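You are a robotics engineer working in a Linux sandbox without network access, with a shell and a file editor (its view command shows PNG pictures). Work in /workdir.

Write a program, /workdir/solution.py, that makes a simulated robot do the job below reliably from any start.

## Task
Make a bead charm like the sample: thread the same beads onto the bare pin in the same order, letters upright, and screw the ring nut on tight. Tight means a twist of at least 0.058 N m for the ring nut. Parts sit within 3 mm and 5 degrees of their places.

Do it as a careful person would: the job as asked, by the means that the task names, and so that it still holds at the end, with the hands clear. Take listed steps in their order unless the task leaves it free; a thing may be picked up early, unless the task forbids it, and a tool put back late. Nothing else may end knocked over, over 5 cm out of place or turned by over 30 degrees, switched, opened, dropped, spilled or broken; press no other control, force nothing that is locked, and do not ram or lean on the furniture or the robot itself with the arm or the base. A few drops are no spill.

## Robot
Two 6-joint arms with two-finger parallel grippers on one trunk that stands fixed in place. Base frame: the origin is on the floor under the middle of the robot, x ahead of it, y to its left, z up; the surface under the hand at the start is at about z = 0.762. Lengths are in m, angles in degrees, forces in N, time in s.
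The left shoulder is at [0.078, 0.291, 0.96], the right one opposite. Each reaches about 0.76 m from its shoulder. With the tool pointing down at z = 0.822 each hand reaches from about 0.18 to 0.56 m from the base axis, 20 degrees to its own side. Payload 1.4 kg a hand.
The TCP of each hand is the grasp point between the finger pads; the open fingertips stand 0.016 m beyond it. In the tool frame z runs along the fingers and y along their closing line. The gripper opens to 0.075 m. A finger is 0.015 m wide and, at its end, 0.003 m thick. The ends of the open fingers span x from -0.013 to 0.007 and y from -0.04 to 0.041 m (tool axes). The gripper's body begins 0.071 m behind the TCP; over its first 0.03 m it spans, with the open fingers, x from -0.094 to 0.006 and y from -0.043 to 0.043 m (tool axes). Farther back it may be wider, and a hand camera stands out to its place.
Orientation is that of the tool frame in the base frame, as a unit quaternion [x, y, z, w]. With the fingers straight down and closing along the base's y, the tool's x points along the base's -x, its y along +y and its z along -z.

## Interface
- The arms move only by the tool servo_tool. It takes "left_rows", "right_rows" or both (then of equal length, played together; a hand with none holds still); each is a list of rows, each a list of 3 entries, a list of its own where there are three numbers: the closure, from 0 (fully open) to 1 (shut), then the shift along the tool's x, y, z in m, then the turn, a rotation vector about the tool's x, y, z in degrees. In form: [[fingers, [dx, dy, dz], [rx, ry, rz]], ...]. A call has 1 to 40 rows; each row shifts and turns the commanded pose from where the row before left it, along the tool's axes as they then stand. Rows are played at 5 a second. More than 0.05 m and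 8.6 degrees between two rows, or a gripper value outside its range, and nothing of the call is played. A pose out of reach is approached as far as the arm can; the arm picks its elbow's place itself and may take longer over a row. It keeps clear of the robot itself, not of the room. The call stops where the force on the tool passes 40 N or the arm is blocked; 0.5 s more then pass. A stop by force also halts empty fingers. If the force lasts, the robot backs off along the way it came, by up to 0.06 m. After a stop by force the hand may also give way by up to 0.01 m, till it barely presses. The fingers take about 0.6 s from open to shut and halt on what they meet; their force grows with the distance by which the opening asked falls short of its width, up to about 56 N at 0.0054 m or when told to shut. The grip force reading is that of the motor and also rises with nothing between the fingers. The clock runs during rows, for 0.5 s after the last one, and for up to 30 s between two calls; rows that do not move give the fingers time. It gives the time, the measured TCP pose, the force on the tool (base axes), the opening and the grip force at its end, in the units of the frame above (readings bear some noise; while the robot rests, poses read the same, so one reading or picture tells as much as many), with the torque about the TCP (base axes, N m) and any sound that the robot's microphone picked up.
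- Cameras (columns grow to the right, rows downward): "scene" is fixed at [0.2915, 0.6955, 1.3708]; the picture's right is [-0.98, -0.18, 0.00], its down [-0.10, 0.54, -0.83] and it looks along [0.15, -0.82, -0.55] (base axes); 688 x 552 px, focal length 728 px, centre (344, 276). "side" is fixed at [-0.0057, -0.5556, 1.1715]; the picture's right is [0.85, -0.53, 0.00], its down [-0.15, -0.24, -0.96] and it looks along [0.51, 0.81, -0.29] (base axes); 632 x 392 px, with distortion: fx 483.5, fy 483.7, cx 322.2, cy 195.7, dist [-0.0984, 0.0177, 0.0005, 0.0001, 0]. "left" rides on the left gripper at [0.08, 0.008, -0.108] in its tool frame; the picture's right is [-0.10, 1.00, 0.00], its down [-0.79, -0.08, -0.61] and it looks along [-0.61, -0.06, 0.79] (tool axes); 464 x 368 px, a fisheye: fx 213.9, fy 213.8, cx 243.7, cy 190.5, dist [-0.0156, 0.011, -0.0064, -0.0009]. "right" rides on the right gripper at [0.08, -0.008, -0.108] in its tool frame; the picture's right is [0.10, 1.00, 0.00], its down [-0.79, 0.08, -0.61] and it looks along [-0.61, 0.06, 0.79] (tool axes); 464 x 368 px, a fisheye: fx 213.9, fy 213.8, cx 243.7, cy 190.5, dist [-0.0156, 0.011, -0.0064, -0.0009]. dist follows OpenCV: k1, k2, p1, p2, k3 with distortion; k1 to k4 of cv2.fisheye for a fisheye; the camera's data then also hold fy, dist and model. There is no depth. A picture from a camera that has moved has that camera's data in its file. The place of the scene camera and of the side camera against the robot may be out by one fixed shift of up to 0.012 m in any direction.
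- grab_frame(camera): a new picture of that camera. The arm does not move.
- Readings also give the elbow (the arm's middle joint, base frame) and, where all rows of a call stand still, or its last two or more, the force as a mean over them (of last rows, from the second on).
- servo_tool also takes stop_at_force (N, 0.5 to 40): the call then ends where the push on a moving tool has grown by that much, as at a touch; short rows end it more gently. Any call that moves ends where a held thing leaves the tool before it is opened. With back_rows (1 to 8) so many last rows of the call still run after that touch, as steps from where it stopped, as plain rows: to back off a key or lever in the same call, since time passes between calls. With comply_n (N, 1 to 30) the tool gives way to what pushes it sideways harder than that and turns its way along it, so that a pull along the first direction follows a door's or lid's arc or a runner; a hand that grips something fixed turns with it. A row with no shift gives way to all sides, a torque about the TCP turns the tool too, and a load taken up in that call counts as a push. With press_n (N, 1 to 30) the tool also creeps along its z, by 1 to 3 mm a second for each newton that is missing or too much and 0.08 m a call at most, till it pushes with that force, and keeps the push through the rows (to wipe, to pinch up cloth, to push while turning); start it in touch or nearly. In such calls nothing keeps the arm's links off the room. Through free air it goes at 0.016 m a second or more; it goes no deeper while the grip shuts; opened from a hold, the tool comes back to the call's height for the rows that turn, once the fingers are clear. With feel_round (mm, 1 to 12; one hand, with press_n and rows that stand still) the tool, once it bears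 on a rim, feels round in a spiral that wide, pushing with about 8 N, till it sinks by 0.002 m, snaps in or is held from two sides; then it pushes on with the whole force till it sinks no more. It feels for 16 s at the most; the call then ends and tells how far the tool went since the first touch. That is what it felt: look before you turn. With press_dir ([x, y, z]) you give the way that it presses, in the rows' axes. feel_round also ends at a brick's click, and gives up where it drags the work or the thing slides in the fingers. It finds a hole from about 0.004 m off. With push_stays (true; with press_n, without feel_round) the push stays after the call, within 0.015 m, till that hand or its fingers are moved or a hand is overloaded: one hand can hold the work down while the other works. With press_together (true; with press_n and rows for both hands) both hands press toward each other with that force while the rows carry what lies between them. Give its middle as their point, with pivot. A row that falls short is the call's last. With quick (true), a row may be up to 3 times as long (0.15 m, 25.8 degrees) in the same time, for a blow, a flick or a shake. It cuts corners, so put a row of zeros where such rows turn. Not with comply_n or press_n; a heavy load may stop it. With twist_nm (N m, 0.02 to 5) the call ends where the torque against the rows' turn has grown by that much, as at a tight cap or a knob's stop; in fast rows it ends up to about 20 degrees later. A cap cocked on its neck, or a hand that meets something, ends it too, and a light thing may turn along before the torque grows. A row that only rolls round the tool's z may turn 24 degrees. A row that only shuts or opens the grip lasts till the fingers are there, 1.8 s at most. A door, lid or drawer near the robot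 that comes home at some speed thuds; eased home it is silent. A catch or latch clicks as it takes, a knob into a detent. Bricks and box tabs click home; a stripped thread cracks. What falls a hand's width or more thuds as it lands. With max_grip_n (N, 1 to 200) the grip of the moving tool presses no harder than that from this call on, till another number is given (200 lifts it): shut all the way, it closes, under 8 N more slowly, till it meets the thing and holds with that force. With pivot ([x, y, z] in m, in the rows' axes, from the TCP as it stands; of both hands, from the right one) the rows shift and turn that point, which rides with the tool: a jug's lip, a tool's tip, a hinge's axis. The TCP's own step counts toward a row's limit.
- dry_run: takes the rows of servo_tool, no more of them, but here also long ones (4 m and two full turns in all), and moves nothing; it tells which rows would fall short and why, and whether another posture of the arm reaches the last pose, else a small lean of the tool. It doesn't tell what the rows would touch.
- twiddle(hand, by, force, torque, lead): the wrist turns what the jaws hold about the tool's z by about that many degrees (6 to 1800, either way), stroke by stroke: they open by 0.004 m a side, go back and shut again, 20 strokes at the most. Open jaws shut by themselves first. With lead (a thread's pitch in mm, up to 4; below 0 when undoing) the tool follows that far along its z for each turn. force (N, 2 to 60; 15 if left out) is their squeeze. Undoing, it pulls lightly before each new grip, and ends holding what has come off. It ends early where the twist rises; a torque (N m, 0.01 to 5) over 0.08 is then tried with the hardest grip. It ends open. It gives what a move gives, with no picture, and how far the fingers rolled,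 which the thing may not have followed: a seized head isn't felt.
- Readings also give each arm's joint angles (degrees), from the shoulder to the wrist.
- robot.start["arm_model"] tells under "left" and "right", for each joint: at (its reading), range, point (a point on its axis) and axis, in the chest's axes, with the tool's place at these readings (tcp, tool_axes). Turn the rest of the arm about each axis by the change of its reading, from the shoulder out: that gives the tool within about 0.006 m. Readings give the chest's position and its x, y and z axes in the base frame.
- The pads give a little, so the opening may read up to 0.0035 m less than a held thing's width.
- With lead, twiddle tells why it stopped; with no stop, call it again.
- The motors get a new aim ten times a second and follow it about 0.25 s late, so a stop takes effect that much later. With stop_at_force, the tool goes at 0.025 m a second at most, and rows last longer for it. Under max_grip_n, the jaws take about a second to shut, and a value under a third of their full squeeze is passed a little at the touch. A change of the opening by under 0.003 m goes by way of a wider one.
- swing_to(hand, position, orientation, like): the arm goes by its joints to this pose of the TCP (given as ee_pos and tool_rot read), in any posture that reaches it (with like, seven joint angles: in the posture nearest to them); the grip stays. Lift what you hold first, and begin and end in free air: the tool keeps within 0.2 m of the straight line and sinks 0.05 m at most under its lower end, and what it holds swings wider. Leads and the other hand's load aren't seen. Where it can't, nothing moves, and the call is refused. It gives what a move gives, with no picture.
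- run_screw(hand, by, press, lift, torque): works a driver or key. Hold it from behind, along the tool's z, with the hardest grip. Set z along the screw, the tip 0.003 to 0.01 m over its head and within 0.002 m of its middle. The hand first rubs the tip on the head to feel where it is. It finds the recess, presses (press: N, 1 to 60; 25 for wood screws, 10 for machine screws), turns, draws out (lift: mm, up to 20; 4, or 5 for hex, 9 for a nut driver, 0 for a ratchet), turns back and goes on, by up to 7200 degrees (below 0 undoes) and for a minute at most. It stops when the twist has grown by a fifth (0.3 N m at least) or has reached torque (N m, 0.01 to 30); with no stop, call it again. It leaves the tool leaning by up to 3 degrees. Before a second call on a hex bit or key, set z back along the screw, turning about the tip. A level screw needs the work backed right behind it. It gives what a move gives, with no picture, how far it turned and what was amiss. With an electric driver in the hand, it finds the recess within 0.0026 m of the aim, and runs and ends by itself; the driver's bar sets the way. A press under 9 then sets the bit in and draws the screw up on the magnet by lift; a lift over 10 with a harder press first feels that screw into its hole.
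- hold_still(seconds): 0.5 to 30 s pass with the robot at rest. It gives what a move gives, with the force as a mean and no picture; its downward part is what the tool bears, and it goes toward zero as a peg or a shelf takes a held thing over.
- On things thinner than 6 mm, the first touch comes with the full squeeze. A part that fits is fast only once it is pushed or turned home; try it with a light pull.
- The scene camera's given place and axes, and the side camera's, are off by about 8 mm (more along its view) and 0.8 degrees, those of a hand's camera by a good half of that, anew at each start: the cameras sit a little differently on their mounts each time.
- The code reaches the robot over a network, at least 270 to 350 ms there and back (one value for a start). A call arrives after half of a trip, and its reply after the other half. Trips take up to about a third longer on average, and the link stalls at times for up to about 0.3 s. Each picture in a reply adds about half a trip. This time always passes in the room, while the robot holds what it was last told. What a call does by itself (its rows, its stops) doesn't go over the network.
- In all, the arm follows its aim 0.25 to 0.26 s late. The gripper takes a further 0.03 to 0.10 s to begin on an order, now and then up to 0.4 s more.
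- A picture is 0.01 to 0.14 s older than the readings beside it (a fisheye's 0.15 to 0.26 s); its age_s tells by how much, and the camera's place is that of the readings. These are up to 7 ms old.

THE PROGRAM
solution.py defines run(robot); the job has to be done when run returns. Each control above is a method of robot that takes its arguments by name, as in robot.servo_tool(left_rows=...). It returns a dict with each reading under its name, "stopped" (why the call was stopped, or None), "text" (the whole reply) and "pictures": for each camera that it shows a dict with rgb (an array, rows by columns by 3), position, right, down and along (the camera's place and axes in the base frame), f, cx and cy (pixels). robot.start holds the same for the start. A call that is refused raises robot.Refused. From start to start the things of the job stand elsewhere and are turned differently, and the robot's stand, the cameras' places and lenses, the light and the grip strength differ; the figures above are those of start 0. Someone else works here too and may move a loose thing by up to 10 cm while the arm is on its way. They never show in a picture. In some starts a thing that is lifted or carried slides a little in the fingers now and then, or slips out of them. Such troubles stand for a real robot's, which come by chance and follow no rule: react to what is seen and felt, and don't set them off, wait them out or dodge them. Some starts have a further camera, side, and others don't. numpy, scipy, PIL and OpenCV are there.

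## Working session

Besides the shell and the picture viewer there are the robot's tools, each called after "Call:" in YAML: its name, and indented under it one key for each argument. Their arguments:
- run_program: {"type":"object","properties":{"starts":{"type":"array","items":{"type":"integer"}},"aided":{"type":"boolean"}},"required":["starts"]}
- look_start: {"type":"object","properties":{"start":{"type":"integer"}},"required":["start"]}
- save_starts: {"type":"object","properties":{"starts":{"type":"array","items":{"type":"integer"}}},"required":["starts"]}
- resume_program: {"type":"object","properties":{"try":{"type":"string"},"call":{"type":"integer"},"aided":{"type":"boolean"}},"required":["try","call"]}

Start 0 reads:
t: 0.0
left_ee_pos: [0.2983, 0.1554, 1.0224]
left_tool_rot: [0.003, 1.0, 0.004, 0.005]
left_contact_force: [1.0, 1.0, 0.7]
left_torque: [0.03, 0.0, -0.02]
left_opening: 0.075
left_grasp_force: 0.0
left_joint angles: [27.5, 10.3, 0.0, 83.6, 85.7, 90.6, 27.2]
left_elbow: [0.1197, 0.2717, 1.2183]
right_ee_pos: [0.2613, -0.0782, 1.0233]
right_tool_rot: [-0.002, 1.0, 0.009, 0.002]
right_contact_force: [0.4, 0.2, -0.8]
right_torque: [-0.02, 0.02, -0.01]
right_opening: 0.0748
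right_grasp_force: 0.0
right_joint angles: [41.9, 13.0, 0.0, 80.1, 86.1, 89.4, 41.7]
right_elbow: [0.1173, -0.2482, 1.2187]
chest position: [0.0, 0.0001, 0.96]
chest axes: [[1.0, -0.0002, 0.0], [0.0002, 1.0, 0.0], [0.0, 0.0, 1.0]]
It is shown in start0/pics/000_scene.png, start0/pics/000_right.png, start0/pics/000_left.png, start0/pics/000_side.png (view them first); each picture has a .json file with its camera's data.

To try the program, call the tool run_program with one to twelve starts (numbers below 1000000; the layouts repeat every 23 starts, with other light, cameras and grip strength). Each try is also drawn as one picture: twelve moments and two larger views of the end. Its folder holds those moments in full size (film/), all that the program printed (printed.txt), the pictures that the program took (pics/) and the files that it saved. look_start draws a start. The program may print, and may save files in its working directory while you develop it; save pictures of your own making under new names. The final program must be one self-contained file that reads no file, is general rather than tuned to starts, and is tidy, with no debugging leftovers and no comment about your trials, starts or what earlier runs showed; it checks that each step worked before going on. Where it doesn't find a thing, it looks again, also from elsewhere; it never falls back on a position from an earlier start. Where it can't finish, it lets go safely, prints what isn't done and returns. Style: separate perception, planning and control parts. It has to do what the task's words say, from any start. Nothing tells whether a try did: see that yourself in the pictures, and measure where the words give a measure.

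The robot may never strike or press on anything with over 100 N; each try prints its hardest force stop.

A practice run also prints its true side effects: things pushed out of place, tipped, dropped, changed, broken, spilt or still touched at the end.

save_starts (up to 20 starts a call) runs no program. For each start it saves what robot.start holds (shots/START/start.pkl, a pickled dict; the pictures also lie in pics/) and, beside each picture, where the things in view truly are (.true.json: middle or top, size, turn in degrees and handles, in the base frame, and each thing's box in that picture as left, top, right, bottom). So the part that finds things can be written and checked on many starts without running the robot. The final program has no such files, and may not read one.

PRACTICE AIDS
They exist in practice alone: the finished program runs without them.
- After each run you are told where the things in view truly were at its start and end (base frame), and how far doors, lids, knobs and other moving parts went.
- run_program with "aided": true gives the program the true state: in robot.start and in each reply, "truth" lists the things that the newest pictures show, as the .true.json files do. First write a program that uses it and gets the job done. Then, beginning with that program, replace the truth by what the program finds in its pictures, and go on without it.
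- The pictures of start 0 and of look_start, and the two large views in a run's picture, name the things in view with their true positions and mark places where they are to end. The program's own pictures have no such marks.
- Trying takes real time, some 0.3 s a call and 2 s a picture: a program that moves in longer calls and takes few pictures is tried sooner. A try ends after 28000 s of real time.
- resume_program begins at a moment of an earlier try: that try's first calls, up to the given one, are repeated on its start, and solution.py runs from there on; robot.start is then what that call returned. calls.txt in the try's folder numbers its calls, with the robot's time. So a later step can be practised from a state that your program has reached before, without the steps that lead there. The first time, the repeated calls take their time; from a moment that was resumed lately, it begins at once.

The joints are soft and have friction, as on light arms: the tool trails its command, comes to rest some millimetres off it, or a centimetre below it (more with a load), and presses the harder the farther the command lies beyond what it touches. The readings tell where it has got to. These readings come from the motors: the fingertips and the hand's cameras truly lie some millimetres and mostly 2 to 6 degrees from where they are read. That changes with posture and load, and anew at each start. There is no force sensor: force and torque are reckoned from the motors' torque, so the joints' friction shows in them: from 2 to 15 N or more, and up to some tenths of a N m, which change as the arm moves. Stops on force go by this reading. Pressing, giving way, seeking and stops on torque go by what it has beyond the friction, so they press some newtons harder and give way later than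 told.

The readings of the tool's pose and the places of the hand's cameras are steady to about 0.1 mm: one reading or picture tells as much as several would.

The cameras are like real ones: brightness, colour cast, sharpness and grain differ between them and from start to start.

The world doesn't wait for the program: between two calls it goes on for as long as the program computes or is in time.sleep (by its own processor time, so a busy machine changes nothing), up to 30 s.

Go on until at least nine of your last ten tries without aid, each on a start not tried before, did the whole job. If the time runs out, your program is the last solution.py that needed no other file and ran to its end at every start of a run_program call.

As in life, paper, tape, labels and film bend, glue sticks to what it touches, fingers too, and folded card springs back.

```bash
cd /workdir; ls -laR . | head -50; for f in start0/pics/*.json; do echo $f; cat $f; echo; done; nproc; free -g; python3 -c "import cv2, numpy, scipy; print(cv2.__version__, numpy.__version__, scipy.__version__)"
```

```text
.:
total 16
drwxr-xr-x  4 agent agent 4096 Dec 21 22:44 .
drwxr-xr-x 22 root  root  4096 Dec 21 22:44 ..
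drwxr-xr-x  2 agent agent 4096 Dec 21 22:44 pics
drwxr-xr-x  3 agent agent 4096 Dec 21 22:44 start0

./pics:
total 8
drwxr-xr-x 2 agent agent 4096 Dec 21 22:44 .
drwxr-xr-x 4 agent agent 4096 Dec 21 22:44 ..

./start0:
total 12
drwxr-xr-x 3 agent agent 4096 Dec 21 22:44 .
drwxr-xr-x 4 agent agent 4096 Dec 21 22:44 ..
drwxr-xr-x 2 agent agent 4096 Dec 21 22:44 pics

./start0/pics:
total 1244
drwxr-xr-x 2 agent agent   4096 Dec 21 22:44 .
drwxr-xr-x 3 agent agent   4096 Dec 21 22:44 ..
-rw-r--r-- 1 agent agent    275 Jan  1  1970 000_left.json
-rw-r--r-- 1 agent agent 228436 Jan  1  1970 000_left.png
-rw-r--r-- 1 agent agent    276 Jan  1  1970 000_right.json
-rw-r--r-- 1 agent agent 228065 Jan  1  1970 000_right.png
-rw-r--r-- 1 agent agent    199 Jan  1  1970 000_scene.json
-rw-r--r-- 1 agent agent 451907 Jan  1  1970 000_scene.png
-rw-r--r-- 1 agent agent    277 Jan  1  1970 000_side.json
-rw-r--r-- 1 agent agent 334309 Jan  1  1970 000_side.png
start0/pics/000_left.json
{"position": [0.2161, 0.163, 1.1296], "right": [0.1015, 0.9948, 0.0075], "down": [0.7798, -0.0842, 0.6204], "along": [0.6178, -0.0571, -0.7843], "f": 213.9, "cx": 243.7, "cy": 190.5, "fy": 213.8, "dist": [-0.0156, 0.011, -0.0064, -0.0009], "model": "fisheye", "age_s": 0.201}
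start0/pics/000_right.json
{"position": [0.1809, -0.0882, 1.1302], "right": [-0.1016, 0.9947, 0.0169], "down": [0.7844, 0.0696, 0.6163], "along": [0.6119, 0.0759, -0.7873], "f": 213.9, "cx": 243.7, "cy": 190.5, "fy": 213.8, "dist": [-0.0156, 0.011, -0.0064, -0.0009], "model": "fisheye", "age_s": 0.233}
start0/pics/000_scene.json
{"position": [0.2915, 0.6955, 1.3708], "right": [-0.9831, -0.1829, 0.0], "down": [-0.1008, 0.5418, -0.8345], "along": [0.1526, -0.8204, -0.5511], "f": 727.8, "cx": 344.0, "cy": 276.0, "age_s": 0.095}
start0/pics/000_side.json
{"position": [-0.0057, -0.5556, 1.1715], "right": [0.8496, -0.5274, 0.0], "down": [-0.1518, -0.2446, -0.9577], "along": [0.505, 0.8137, -0.2879], "f": 483.5, "cx": 322.2, "cy": 195.7, "fy": 483.7, "dist": [-0.0984, 0.0177, 0.0005, 0.0001, 0], "model": "radial", "age_s": 0.081}
2
               total        used        free      shared  buff/cache   available
Mem:               3           0           3           0           0           3
Swap:              0           0           0
4.12.0 2.3.5 1.16.1
```

View /workdir/start0/pics/000_scene.png

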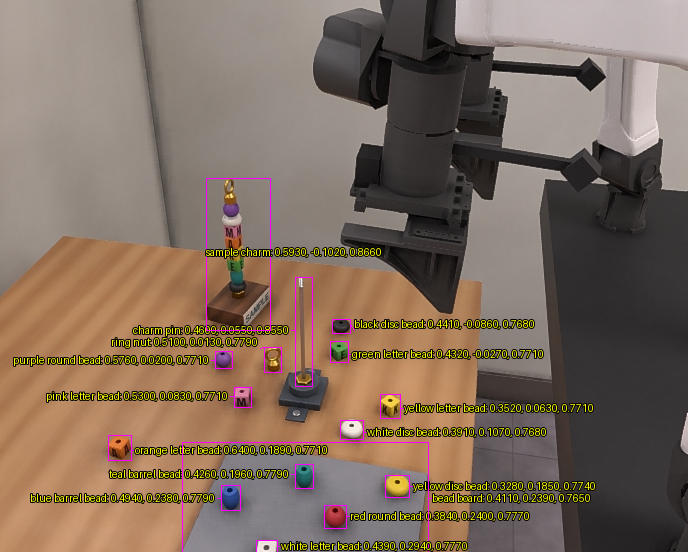

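View /workdir/start0/pics/000_right.png

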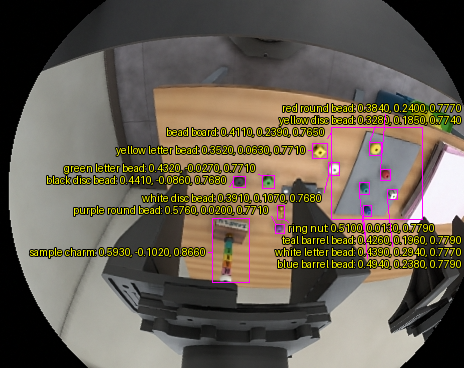

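View /workdir/start0/pics/000_left.png

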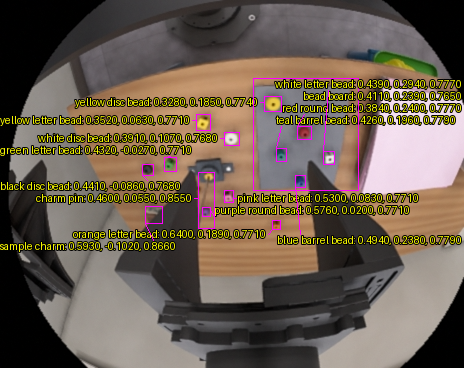

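View /workdir/start0/pics/000_side.png

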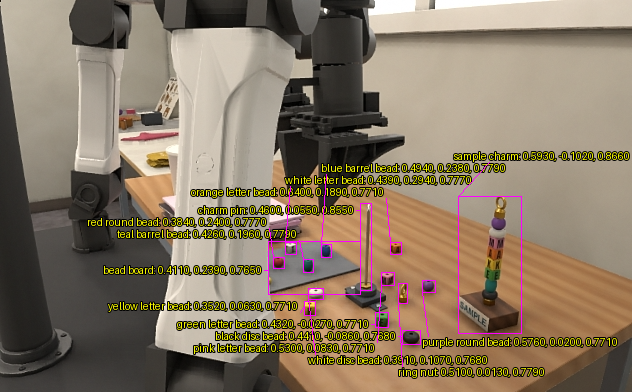

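Call:
save_starts:
  starts: [0,1,2,3,4,5,6,7,8,9,10,11,12,13,14,15,16,17,18,19]

```text
shots/0: start.pkl, pics/000_scene.true.json, pics/000_right.true.json, pics/000_left.true.json, pics/000_side.true.json
shots/1: start.pkl, pics/000_scene.true.json, pics/000_right.true.json, pics/000_left.true.json, pics/000_side.true.json
shots/2: start.pkl, pics/000_scene.true.json, pics/000_right.true.json, pics/000_left.true.json, pics/000_side.true.json
shots/3: start.pkl, pics/000_scene.true.json, pics/000_right.true.json, pics/000_left.true.json, pics/000_side.true.json
shots/4: start.pkl, pics/000_scene.true.json, pics/000_right.true.json, pics/000_left.true.json, pics/000_side.true.json
shots/5: start.pkl, pics/000_scene.true.json, pics/000_right.true.json, pics/000_left.true.json, pics/000_side.true.json
shots/6: start.pkl, pics/000_scene.true.json, pics/000_right.true.json, pics/000_left.true.json, pics/000_side.true.json
shots/7: start.pkl, pics/000_scene.true.json, pics/000_right.true.json, pics/000_left.true.json, pics/000_side.true.json
shots/8: start.pkl, pics/000_scene.true.json, pics/000_right.true.json, pics/000_left.true.json, pics/000_side.true.json
shots/9: start.pkl, pics/000_scene.true.json, pics/000_right.true.json, pics/000_left.true.json, pics/000_side.true.json
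shots/10: start.pkl, pics/000_scene.true.json, pics/000_right.true.json, pics/000_left.true.json, pics/000_side.true.json
shots/11: start.pkl, pics/000_scene.true.json, pics/000_right.true.json, pics/000_left.true.json, pics/000_side.true.json
shots/12: start.pkl, pics/000_scene.true.json, pics/000_right.true.json, pics/000_left.true.json, pics/000_side.true.json
shots/13: start.pkl, pics/000_scene.true.json, pics/000_right.true.json, pics/000_left.true.json, pics/000_side.true.json
shots/14: start.pkl, pics/000_scene.true.json, pics/000_right.true.json, pics/000_left.true.json, pics/000_side.true.json
shots/15: start.pkl, pics/000_scene.true.json, pics/000_right.true.json, pics/000_left.true.json, pics/000_side.true.json
shots/16: start.pkl, pics/000_scene.true.json, pics/000_right.true.json, pics/000_left.true.json, pics/000_side.true.json
shots/17: start.pkl, pics/000_scene.true.json, pics/000_right.true.json, pics/000_left.true.json, pics/000_side.true.json
shots/18: start.pkl, pics/000_scene.true.json, pics/000_right.true.json, pics/000_left.true.json, pics/000_side.true.json
shots/19: start.pkl, pics/000_scene.true.json, pics/000_right.true.json, pics/000_left.true.json, pics/000_side.true.json
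```

Call:
save_starts:
  starts: [20,21,22,23,24,25,26,27,28,29,30,31,32,33,34,35,36,37,38,39]

```text
shots/20: start.pkl, pics/000_scene.true.json, pics/000_right.true.json, pics/000_left.true.json, pics/000_side.true.json
shots/21: start.pkl, pics/000_scene.true.json, pics/000_right.true.json, pics/000_left.true.json, pics/000_side.true.json
shots/22: start.pkl, pics/000_scene.true.json, pics/000_right.true.json, pics/000_left.true.json, pics/000_side.true.json
shots/23: start.pkl, pics/000_scene.true.json, pics/000_right.true.json, pics/000_left.true.json, pics/000_side.true.json
shots/24: start.pkl, pics/000_scene.true.json, pics/000_right.true.json, pics/000_left.true.json, pics/000_side.true.json
shots/25: start.pkl, pics/000_scene.true.json, pics/000_right.true.json, pics/000_left.true.json, pics/000_side.true.json
shots/26: start.pkl, pics/000_scene.true.json, pics/000_right.true.json, pics/000_left.true.json, pics/000_side.true.json
shots/27: start.pkl, pics/000_scene.true.json, pics/000_right.true.json, pics/000_left.true.json, pics/000_side.true.json
shots/28: start.pkl, pics/000_scene.true.json, pics/000_right.true.json, pics/000_left.true.json, pics/000_side.true.json
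shots/29: start.pkl, pics/000_scene.true.json, pics/000_right.true.json, pics/000_left.true.json, pics/000_side.true.json
shots/30: start.pkl, pics/000_scene.true.json, pics/000_right.true.json, pics/000_left.true.json, pics/000_side.true.json
shots/31: start.pkl, pics/000_scene.true.json, pics/000_right.true.json, pics/000_left.true.json, pics/000_side.true.json
shots/32: start.pkl, pics/000_scene.true.json, pics/000_right.true.json, pics/000_left.true.json, pics/000_side.true.json
shots/33: start.pkl, pics/000_scene.true.json, pics/000_right.true.json, pics/000_left.true.json, pics/000_side.true.json
shots/34: start.pkl, pics/000_scene.true.json, pics/000_right.true.json, pics/000_left.true.json, pics/000_side.true.json
shots/35: start.pkl, pics/000_scene.true.json, pics/000_right.true.json, pics/000_left.true.json, pics/000_side.true.json
shots/36: start.pkl, pics/000_scene.true.json, pics/000_right.true.json, pics/000_left.true.json, pics/000_side.true.json
shots/37: start.pkl, pics/000_scene.true.json, pics/000_right.true.json, pics/000_left.true.json, pics/000_side.true.json
shots/38: start.pkl, pics/000_scene.true.json, pics/000_right.true.json, pics/000_left.true.json, pics/000_side.true.json
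shots/39: start.pkl, pics/000_scene.true.json, pics/000_right.true.json, pics/000_left.true.json, pics/000_side.true.json
```

```bash
cd /workdir; ls -la shots/0 shots/0/pics; cat shots/0/pics/000_scene.true.json; echo; python3 -c "
import pickle
s=pickle.load(open('shots/0/start.pkl','rb'))
for k,v in s.items():
    if k=='pictures':
        for c,p in v.items(): print(c,{a:(b if a!='rgb' else b.shape) for a,b in p.items()})
    else: print(k,v)
"; pip list 2>/dev/null; which gcc g++ cc
```

```text
shots/0:
total 2860
drwxr-xr-x  3 agent agent    4096 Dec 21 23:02 .
drwxr-xr-x 42 agent agent    4096 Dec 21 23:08 ..
drwxr-xr-x  2 agent agent    4096 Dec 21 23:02 pics
-rw-r--r--  1 agent agent 2912424 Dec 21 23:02 start.pkl

shots/0/pics:
total 1196
drwxr-xr-x 2 agent agent   4096 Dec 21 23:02 .
drwxr-xr-x 3 agent agent   4096 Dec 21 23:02 ..
-rw-r--r-- 1 agent agent    275 Jan  1  1970 000_left.json
-rw-r--r-- 1 agent agent 206263 Jan  1  1970 000_left.png
-rw-r--r-- 1 agent agent   2808 Jan  1  1970 000_left.true.json
-rw-r--r-- 1 agent agent    276 Jan  1  1970 000_right.json
-rw-r--r-- 1 agent agent 212736 Jan  1  1970 000_right.png
-rw-r--r-- 1 agent agent   2752 Jan  1  1970 000_right.true.json
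-rw-r--r-- 1 agent agent    199 Jan  1  1970 000_scene.json
-rw-r--r-- 1 agent agent 438869 Jan  1  1970 000_scene.png
-rw-r--r-- 1 agent agent   2839 Jan  1  1970 000_scene.true.json
-rw-r--r-- 1 agent agent    277 Jan  1  1970 000_side.json
-rw-r--r-- 1 agent agent 315851 Jan  1  1970 000_side.png
-rw-r--r-- 1 agent agent   2810 Jan  1  1970 000_side.true.json
{"time_s": 0.0, "things": [{"name": "black disc bead", "centre": [0.441, -0.086, 0.768], "size": [0.026, 0.025, 0.012], "yaw": 158.0, "tilt": 0, "foot_top_z": [0.762, 0.774], "box": [332, 319, 350, 333]}, {"name": "teal barrel bead", "centre": [0.426, 0.196, 0.779], "size": [0.019, 0.018, 0.022], "yaw": 16.0, "tilt": 0, "foot_top_z": [0.768, 0.79], "box": [295, 464, 313, 488]}, {"name": "green letter bead", "centre": [0.432, -0.027, 0.771], "size": [0.018, 0.018, 0.018], "yaw": -45.0, "tilt": 0, "foot_top_z": [0.762, 0.78], "box": [330, 341, 348, 362]}, {"name": "yellow letter bead", "centre": [0.352, 0.063, 0.771], "size": [0.018, 0.018, 0.018], "yaw": 57.0, "tilt": 0, "foot_top_z": [0.762, 0.78], "box": [380, 394, 400, 418]}, {"name": "orange letter bead", "centre": [0.64, 0.189, 0.771], "size": [0.018, 0.018, 0.018], "yaw": -10.0, "tilt": 0, "foot_top_z": [0.762, 0.78], "box": [108, 435, 131, 460]}, {"name": "pink letter bead", "centre": [0.53, 0.083, 0.771], "size": [0.018, 0.018, 0.018], "yaw": -170.0, "tilt": 0, "foot_top_z": [0.762, 0.78], "box": [234, 387, 251, 407]}, {"name": "white disc bead", "centre": [0.391, 0.107, 0.768], "size": [0.026, 0.025, 0.012], "yaw": 108.0, "tilt": 0, "foot_top_z": [0.762, 0.774], "box": [340, 420, 363, 439]}, {"name": "purple round bead", "centre": [0.576, 0.02, 0.771], "size": [0.022, 0.021, 0.019], "yaw": 86.0, "tilt": 0, "foot_top_z": [0.762, 0.781], "box": [215, 351, 232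, 368]}, {"name": "ring nut", "centre": [0.51, 0.013, 0.779], "size": [0.023, 0.016, 0.035], "yaw": 27.0, "tilt": 0, "foot_top_z": [0.762, 0.797], "box": [264, 347, 281, 372]}, {"name": "yellow disc bead", "centre": [0.328, 0.185, 0.774], "size": [0.026, 0.025, 0.012], "yaw": -91.0, "tilt": 0, "foot_top_z": [0.768, 0.78], "box": [385, 475, 409, 497]}, {"name": "red round bead", "centre": [0.384, 0.24, 0.777], "size": [0.022, 0.021, 0.019], "yaw": -92.0, "tilt": 0, "foot_top_z": [0.768, 0.787], "box": [324, 505, 346, 528]}, {"name": "charm pin", "centre": [0.46, 0.055, 0.855], "size": [0.018, 0.021, 0.162], "yaw": -90.0, "tilt": 0, "foot_top_z": [0.774, 0.936], "box": [295, 277, 312, 386]}, {"name": "bead board", "centre": [0.411, 0.239, 0.765], "size": [0.17, 0.225, 0.006], "yaw": -91.0, "tilt": 0, "foot_top_z": [0.762, 0.768], "box": [182, 442, 428, 552]}, {"name": "white letter bead", "centre": [0.439, 0.294, 0.777], "size": [0.018, 0.018, 0.018], "yaw": -83.0, "tilt": 0, "foot_top_z": [0.768, 0.786], "box": [256, 540, 277, 552]}, {"name": "blue barrel bead", "centre": [0.494, 0.238, 0.779], "size": [0.019, 0.018, 0.022], "yaw": -100.0, "tilt": 0, "foot_top_z": [0.768, 0.79], "box": [221, 485, 240, 510]}, {"name": "sample charm", "centre": [0.593, -0.102, 0.866], "size": [0.08, 0.06, 0.209], "yaw": -101.0, "tilt": 0, "foot_top_z": [0.762, 0.971], "box": [206, 178, 270, 330]}]}
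stopped None
text t: 0.0
left_ee_pos: [0.2983, 0.1554, 1.0224]
left_tool_rot: [0.003, 1.0, 0.004, 0.005]
left_contact_force: [1.0, 1.0, 0.7]
left_torque: [0.03, 0.0, -0.02]
left_opening: 0.075
left_grasp_force: 0.0
left_joint angles: [27.5, 10.3, 0.0, 83.6, 85.7, 90.6, 27.2]
left_elbow: [0.1197, 0.2717, 1.2183]
right_ee_pos: [0.2613, -0.0782, 1.0233]
right_tool_rot: [-0.002, 1.0, 0.009, 0.002]
right_contact_force: [0.4, 0.2, -0.8]
right_torque: [-0.02, 0.02, -0.01]
right_opening: 0.0748
right_grasp_force: 0.0
right_joint angles: [41.9, 13.0, 0.0, 80.1, 86.1, 89.4, 41.7]
right_elbow: [0.1173, -0.2482, 1.2187]
chest position: [0.0, 0.0001, 0.96]
chest axes: [[1.0, -0.0002, 0.0], [0.0002, 1.0, 0.0], [0.0, 0.0, 1.0]]
t 0.0
left_ee_pos [0.2983, 0.1554, 1.0224]
left_tool_rot [0.003, 1.0, 0.004, 0.005]
left_contact_force [1.0, 1.0, 0.7]
left_torque [0.03, 0.0, -0.02]
left_opening 0.075
left_grasp_force 0.0
left_joint angles [27.5, 10.3, 0.0, 83.6, 85.7, 90.6, 27.2]
left_elbow [0.1197, 0.2717, 1.2183]
right_ee_pos [0.2613, -0.0782, 1.0233]
right_tool_rot [-0.002, 1.0, 0.009, 0.002]
right_contact_force [0.4, 0.2, -0.8]
right_torque [-0.02, 0.02, -0.01]
right_opening 0.0748
right_grasp_force 0.0
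right_joint angles [41.9, 13.0, 0.0, 80.1, 86.1, 89.4, 41.7]
right_elbow [0.1173, -0.2482, 1.2187]
chest position [0.0, 0.0001, 0.96]
chest axes [[1.0, -0.0002, 0.0], [0.0002, 1.0, 0.0], [0.0, 0.0, 1.0]]
scene {'position': array([0.2915, 0.6955, 1.3708]), 'right': array([-0.9831, -0.1829,  0.    ]), 'down': array([-0.1008,  0.5418, -0.8345]), 'along': array([ 0.1526, -0.8204, -0.5511]), 'f': 727.8, 'cx': 344.0, 'cy': 276.0, 'age_s': 0.095, 'rgb': (552, 688, 3)}
right {'position': array([ 0.1809, -0.0882,  1.1302]), 'right': array([-0.1016,  0.9947,  0.0169]), 'down': array([0.7844, 0.0696, 0.6163]), 'along': array([ 0.6119,  0.0759, -0.7873]), 'f': 213.9, 'cx': 243.7, 'cy': 190.5, 'fy': 213.8, 'dist': array([-0.0156,  0.011 , -0.0064, -0.0009]), 'model': 'fisheye', 'age_s': 0.233, 'rgb': (368, 464, 3)}
left {'position': array([0.2161, 0.163 , 1.1296]), 'right': array([0.1015, 0.9948, 0.0075]), 'down': array([ 0.7798, -0.0842,  0.6204]), 'along': array([ 0.6178, -0.0571, -0.7843]), 'f': 213.9, 'cx': 243.7, 'cy': 190.5, 'fy': 213.8, 'dist': array([-0.0156,  0.011 , -0.0064, -0.0009]), 'model': 'fisheye', 'age_s': 0.201, 'rgb': (368, 464, 3)}
side {'position': array([-0.0057, -0.5556,  1.1715]), 'right': array([ 0.8496, -0.5274,  0.    ]), 'down': array([-0.1518, -0.2446, -0.9577]), 'along': array([ 0.505 ,  0.8137, -0.2879]), 'f': 483.5, 'cx': 322.2, 'cy': 195.7, 'fy': 483.7, 'dist': array([-0.0984,  0.0177,  0.0005,  0.0001,  0.    ]), 'model': 'radial', 'age_s': 0.081, 'rgb': (392, 632, 3)}
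arm_model {'left': {'at': [27.46, 10.26, 0.0, 83.59, 85.74, 90.6, 27.17], 'range': [[-148.0, 173.0], [-88.0, 118.0], [0.0, 0.0], [2.0, 175.0], [-88.0, 88.0], [2.0, 178.0], [-118.0, 118.0]], 'point': [[0.06, 0.3, -0.0409], [0.0777, 0.2908, 0.0], [0.0777, 0.2908, 0.0], [0.1195, 0.2691, 0.2598], [0.3399, 0.1545, 0.3032], [0.3755, 0.1361, 0.2295], [0.3408, 0.1545, 0.1939]], 'axis': [[0.0, 0.0, -1.0], [0.4611, 0.8873, 0.0], [0.0, 0.0, 0.0], [0.4611, 0.8873, 0.0], [0.4611, 0.8873, 0.0], [0.8873, -0.4611, 0.0072], [-0.0112, -0.0061, 0.9999]], 'slides': [False, False, False, False, False, False, False], 'tcp': [0.2983, 0.1555, 0.0624], 'tool_axes': [[-0.9999, 0.005, -0.0112], [0.0049, 1.0, 0.0061], [0.0112, 0.0061, -0.9999]]}, 'right': {'at': [41.86, 13.04, 0.0, 80.06, 86.09, 89.43, 41.68], 'range': [[-148.0, 173.0], [-88.0, 118.0], [0.0, 0.0], [2.0, 175.0], [-88.0, 88.0], [2.0, 178.0], [-118.0, 118.0]], 'point': [[0.06, -0.3, -0.0409], [0.0749, -0.2866, 0.0], [0.0749, -0.2866, 0.0], [0.1192, -0.2469, 0.2572], [0.3039, -0.0815, 0.3039], [0.3341, -0.0544, 0.2304], [0.3048, -0.0802, 0.1946]], 'axis': [[0.0, 0.0, 1.0], [-0.6673, 0.7448, 0.0], [0.0, 0.0, 0.0], [-0.6673, 0.7448, 0.0], [-0.6673, 0.7448, 0.0], [-0.7447, -0.6672, -0.0141], [0.0039, 0.0169, -0.9999]], 'slides': [False, False, False, False, False, False, False], 'tcp': [0.2613, -0.0781, 0.0634], 'tool_axes': [[-1.0, -0.0032, -0.0039], [-0.0032, 0.9999, 0.0169], [0.0039, 0.0169, -0.9999]]}}which: no gcc in (/usr/local/sbin:/usr/local/bin:/usr/sbin:/usr/bin:/sbin:/bin)
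which: no g++ in (/usr/local/sbin:/usr/local/bin:/usr/sbin:/usr/bin:/sbin:/bin)
which: no cc in (/usr/local/sbin:/usr/local/bin:/usr/sbin:/usr/bin:/sbin:/bin)
```

```bash
cd /workdir; mkdir -p v; cat > mont.py <<'E'
import sys, cv2, numpy as np
def mont(ims, cols, out=None):
    h=max(i.shape[0] for i in ims); w=max(i.shape[1] for i in ims)
    rows=(len(ims)+cols-1)//cols
    M=np.zeros((rows*h,cols*w,3),np.uint8)
    for k,i in enumerate(ims):
        M[(k//cols)*h:(k//cols)*h+i.shape[0],(k%cols)*w:(k%cols)*w+i.shape[1]]=i
    if out: cv2.imwrite(out,M)
    return M
E
python3 -c "
from mont import *
for j,rng in enumerate([range(0,6),range(6,12),range(12,18),range(18,24)]):
    mont([cv2.imread(f'shots/{s}/pics/000_scene.png') for s in rng],3,f'v/scene{j}.png')
import json
for s in range(40):
    d={}
    for c in ['scene','left','right','side']:
        try:
            for t in json.load(open(f'shots/{s}/pics/000_{c}.true.json'))['things']: d[t['name']]=t
        except Exception as e: print(s,c,'missing')
    if s<24: print(s,len(d),'pin',d.get('charm pin',{}).get('centre'),d.get('charm pin',{}).get('size'),'sample',d.get('sample charm',{}).get('centre'),d.get('sample charm',{}).get('size'),d.get('sample charm',{}).get('yaw'),'nut',d.get('ring nut',{}).get('centre'))
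"
```

```text
0 16 pin [0.46, 0.055, 0.855] [0.018, 0.021, 0.162] sample [0.593, -0.102, 0.866] [0.08, 0.06, 0.209] -101.0 nut [0.51, 0.013, 0.779]
1 16 pin [0.46, 0.055, 0.855] [0.018, 0.021, 0.162] sample None None None nut [0.407, 0.081, 0.779]
2 12 pin [0.46, -0.095, 0.855] [0.018, 0.021, 0.162] sample None None None nut [0.397, -0.138, 0.779]
3 16 pin [0.46, -0.095, 0.855] [0.018, 0.021, 0.162] sample [0.541, -0.3, 0.866] [0.08, 0.06, 0.209] -60.0 nut [0.37, -0.19, 0.779]
4 16 pin [0.41, 0.055, 0.855] [0.018, 0.021, 0.162] sample [0.61, -0.051, 0.866] [0.08, 0.06, 0.209] -127.0 nut [0.396, -0.114, 0.779]
5 12 pin [0.46, 0.005, 0.855] [0.018, 0.021, 0.162] sample None None None nut [0.357, -0.052, 0.779]
6 16 pin [0.46, 0.055, 0.855] [0.018, 0.021, 0.162] sample [0.575, -0.099, 0.866] [0.08, 0.06, 0.209] -61.0 nut [0.544, 0.066, 0.779]
7 15 pin [0.46, 0.105, 0.855] [0.018, 0.021, 0.162] sample None None None nut [0.349, 0.025, 0.779]
8 12 pin [0.51, 0.005, 0.855] [0.018, 0.021, 0.162] sample None None None nut [0.45, 0.009, 0.779]
9 15 pin None None sample [0.571, -0.118, 0.866] [0.08, 0.06, 0.209] -103.0 nut [0.376, 0.065, 0.779]
10 16 pin [0.46, -0.045, 0.855] [0.018, 0.021, 0.162] sample [0.549, -0.249, 0.866] [0.08, 0.06, 0.209] -83.0 nut [0.473, -0.194, 0.779]
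11 12 pin None None sample None None None nut [0.414, -0.219, 0.779]
12 16 pin [0.46, 0.105, 0.855] [0.018, 0.021, 0.162] sample None None None nut [0.682, 0.142, 0.779]
13 16 pin [0.46, -0.045, 0.855] [0.018, 0.021, 0.162] sample None None None nut [0.39, -0.026, 0.779]
14 16 pin [0.51, -0.045, 0.855] [0.018, 0.021, 0.162] sample None None None nut [0.344, 0.011, 0.779]
15 15 pin None None sample [0.452, -0.111, 0.866] [0.08, 0.06, 0.209] -122.0 nut [0.371, 0.094, 0.779]
16 16 pin [0.41, 0.055, 0.855] [0.018, 0.021, 0.162] sample None None None nut [0.256, 0.01, 0.779]
17 16 pin [0.46, -0.045, 0.855] [0.018, 0.021, 0.162] sample [0.656, -0.147, 0.866] [0.08, 0.06, 0.209] -90.0 nut [0.516, -0.133, 0.779]
18 16 pin [0.46, -0.095, 0.855] [0.018, 0.021, 0.162] sample [0.448, -0.24, 0.866] [0.08, 0.06, 0.209] -85.0 nut [0.371, -0.108, 0.779]
19 16 pin [0.46, -0.095, 0.855] [0.018, 0.021, 0.162] sample [0.629, -0.176, 0.866] [0.08, 0.06, 0.209] -115.0 nut [0.533, -0.151, 0.779]
20 12 pin [0.46, -0.045, 0.855] [0.018, 0.021, 0.162] sample None None None nut [0.44, -0.169, 0.779]
21 12 pin None None sample None None None nut [0.667, 0.176, 0.779]
22 16 pin [0.41, 0.055, 0.855] [0.018, 0.021, 0.162] sample [0.603, 0.011, 0.866] [0.08, 0.06, 0.209] -69.0 nut [0.524, -0.135, 0.779]
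23 16 pin [0.46, 0.055, 0.855] [0.018, 0.021, 0.162] sample [0.593, -0.102, 0.866] [0.08, 0.06, 0.209] -101.0 nut [0.51, 0.014, 0.779]
```

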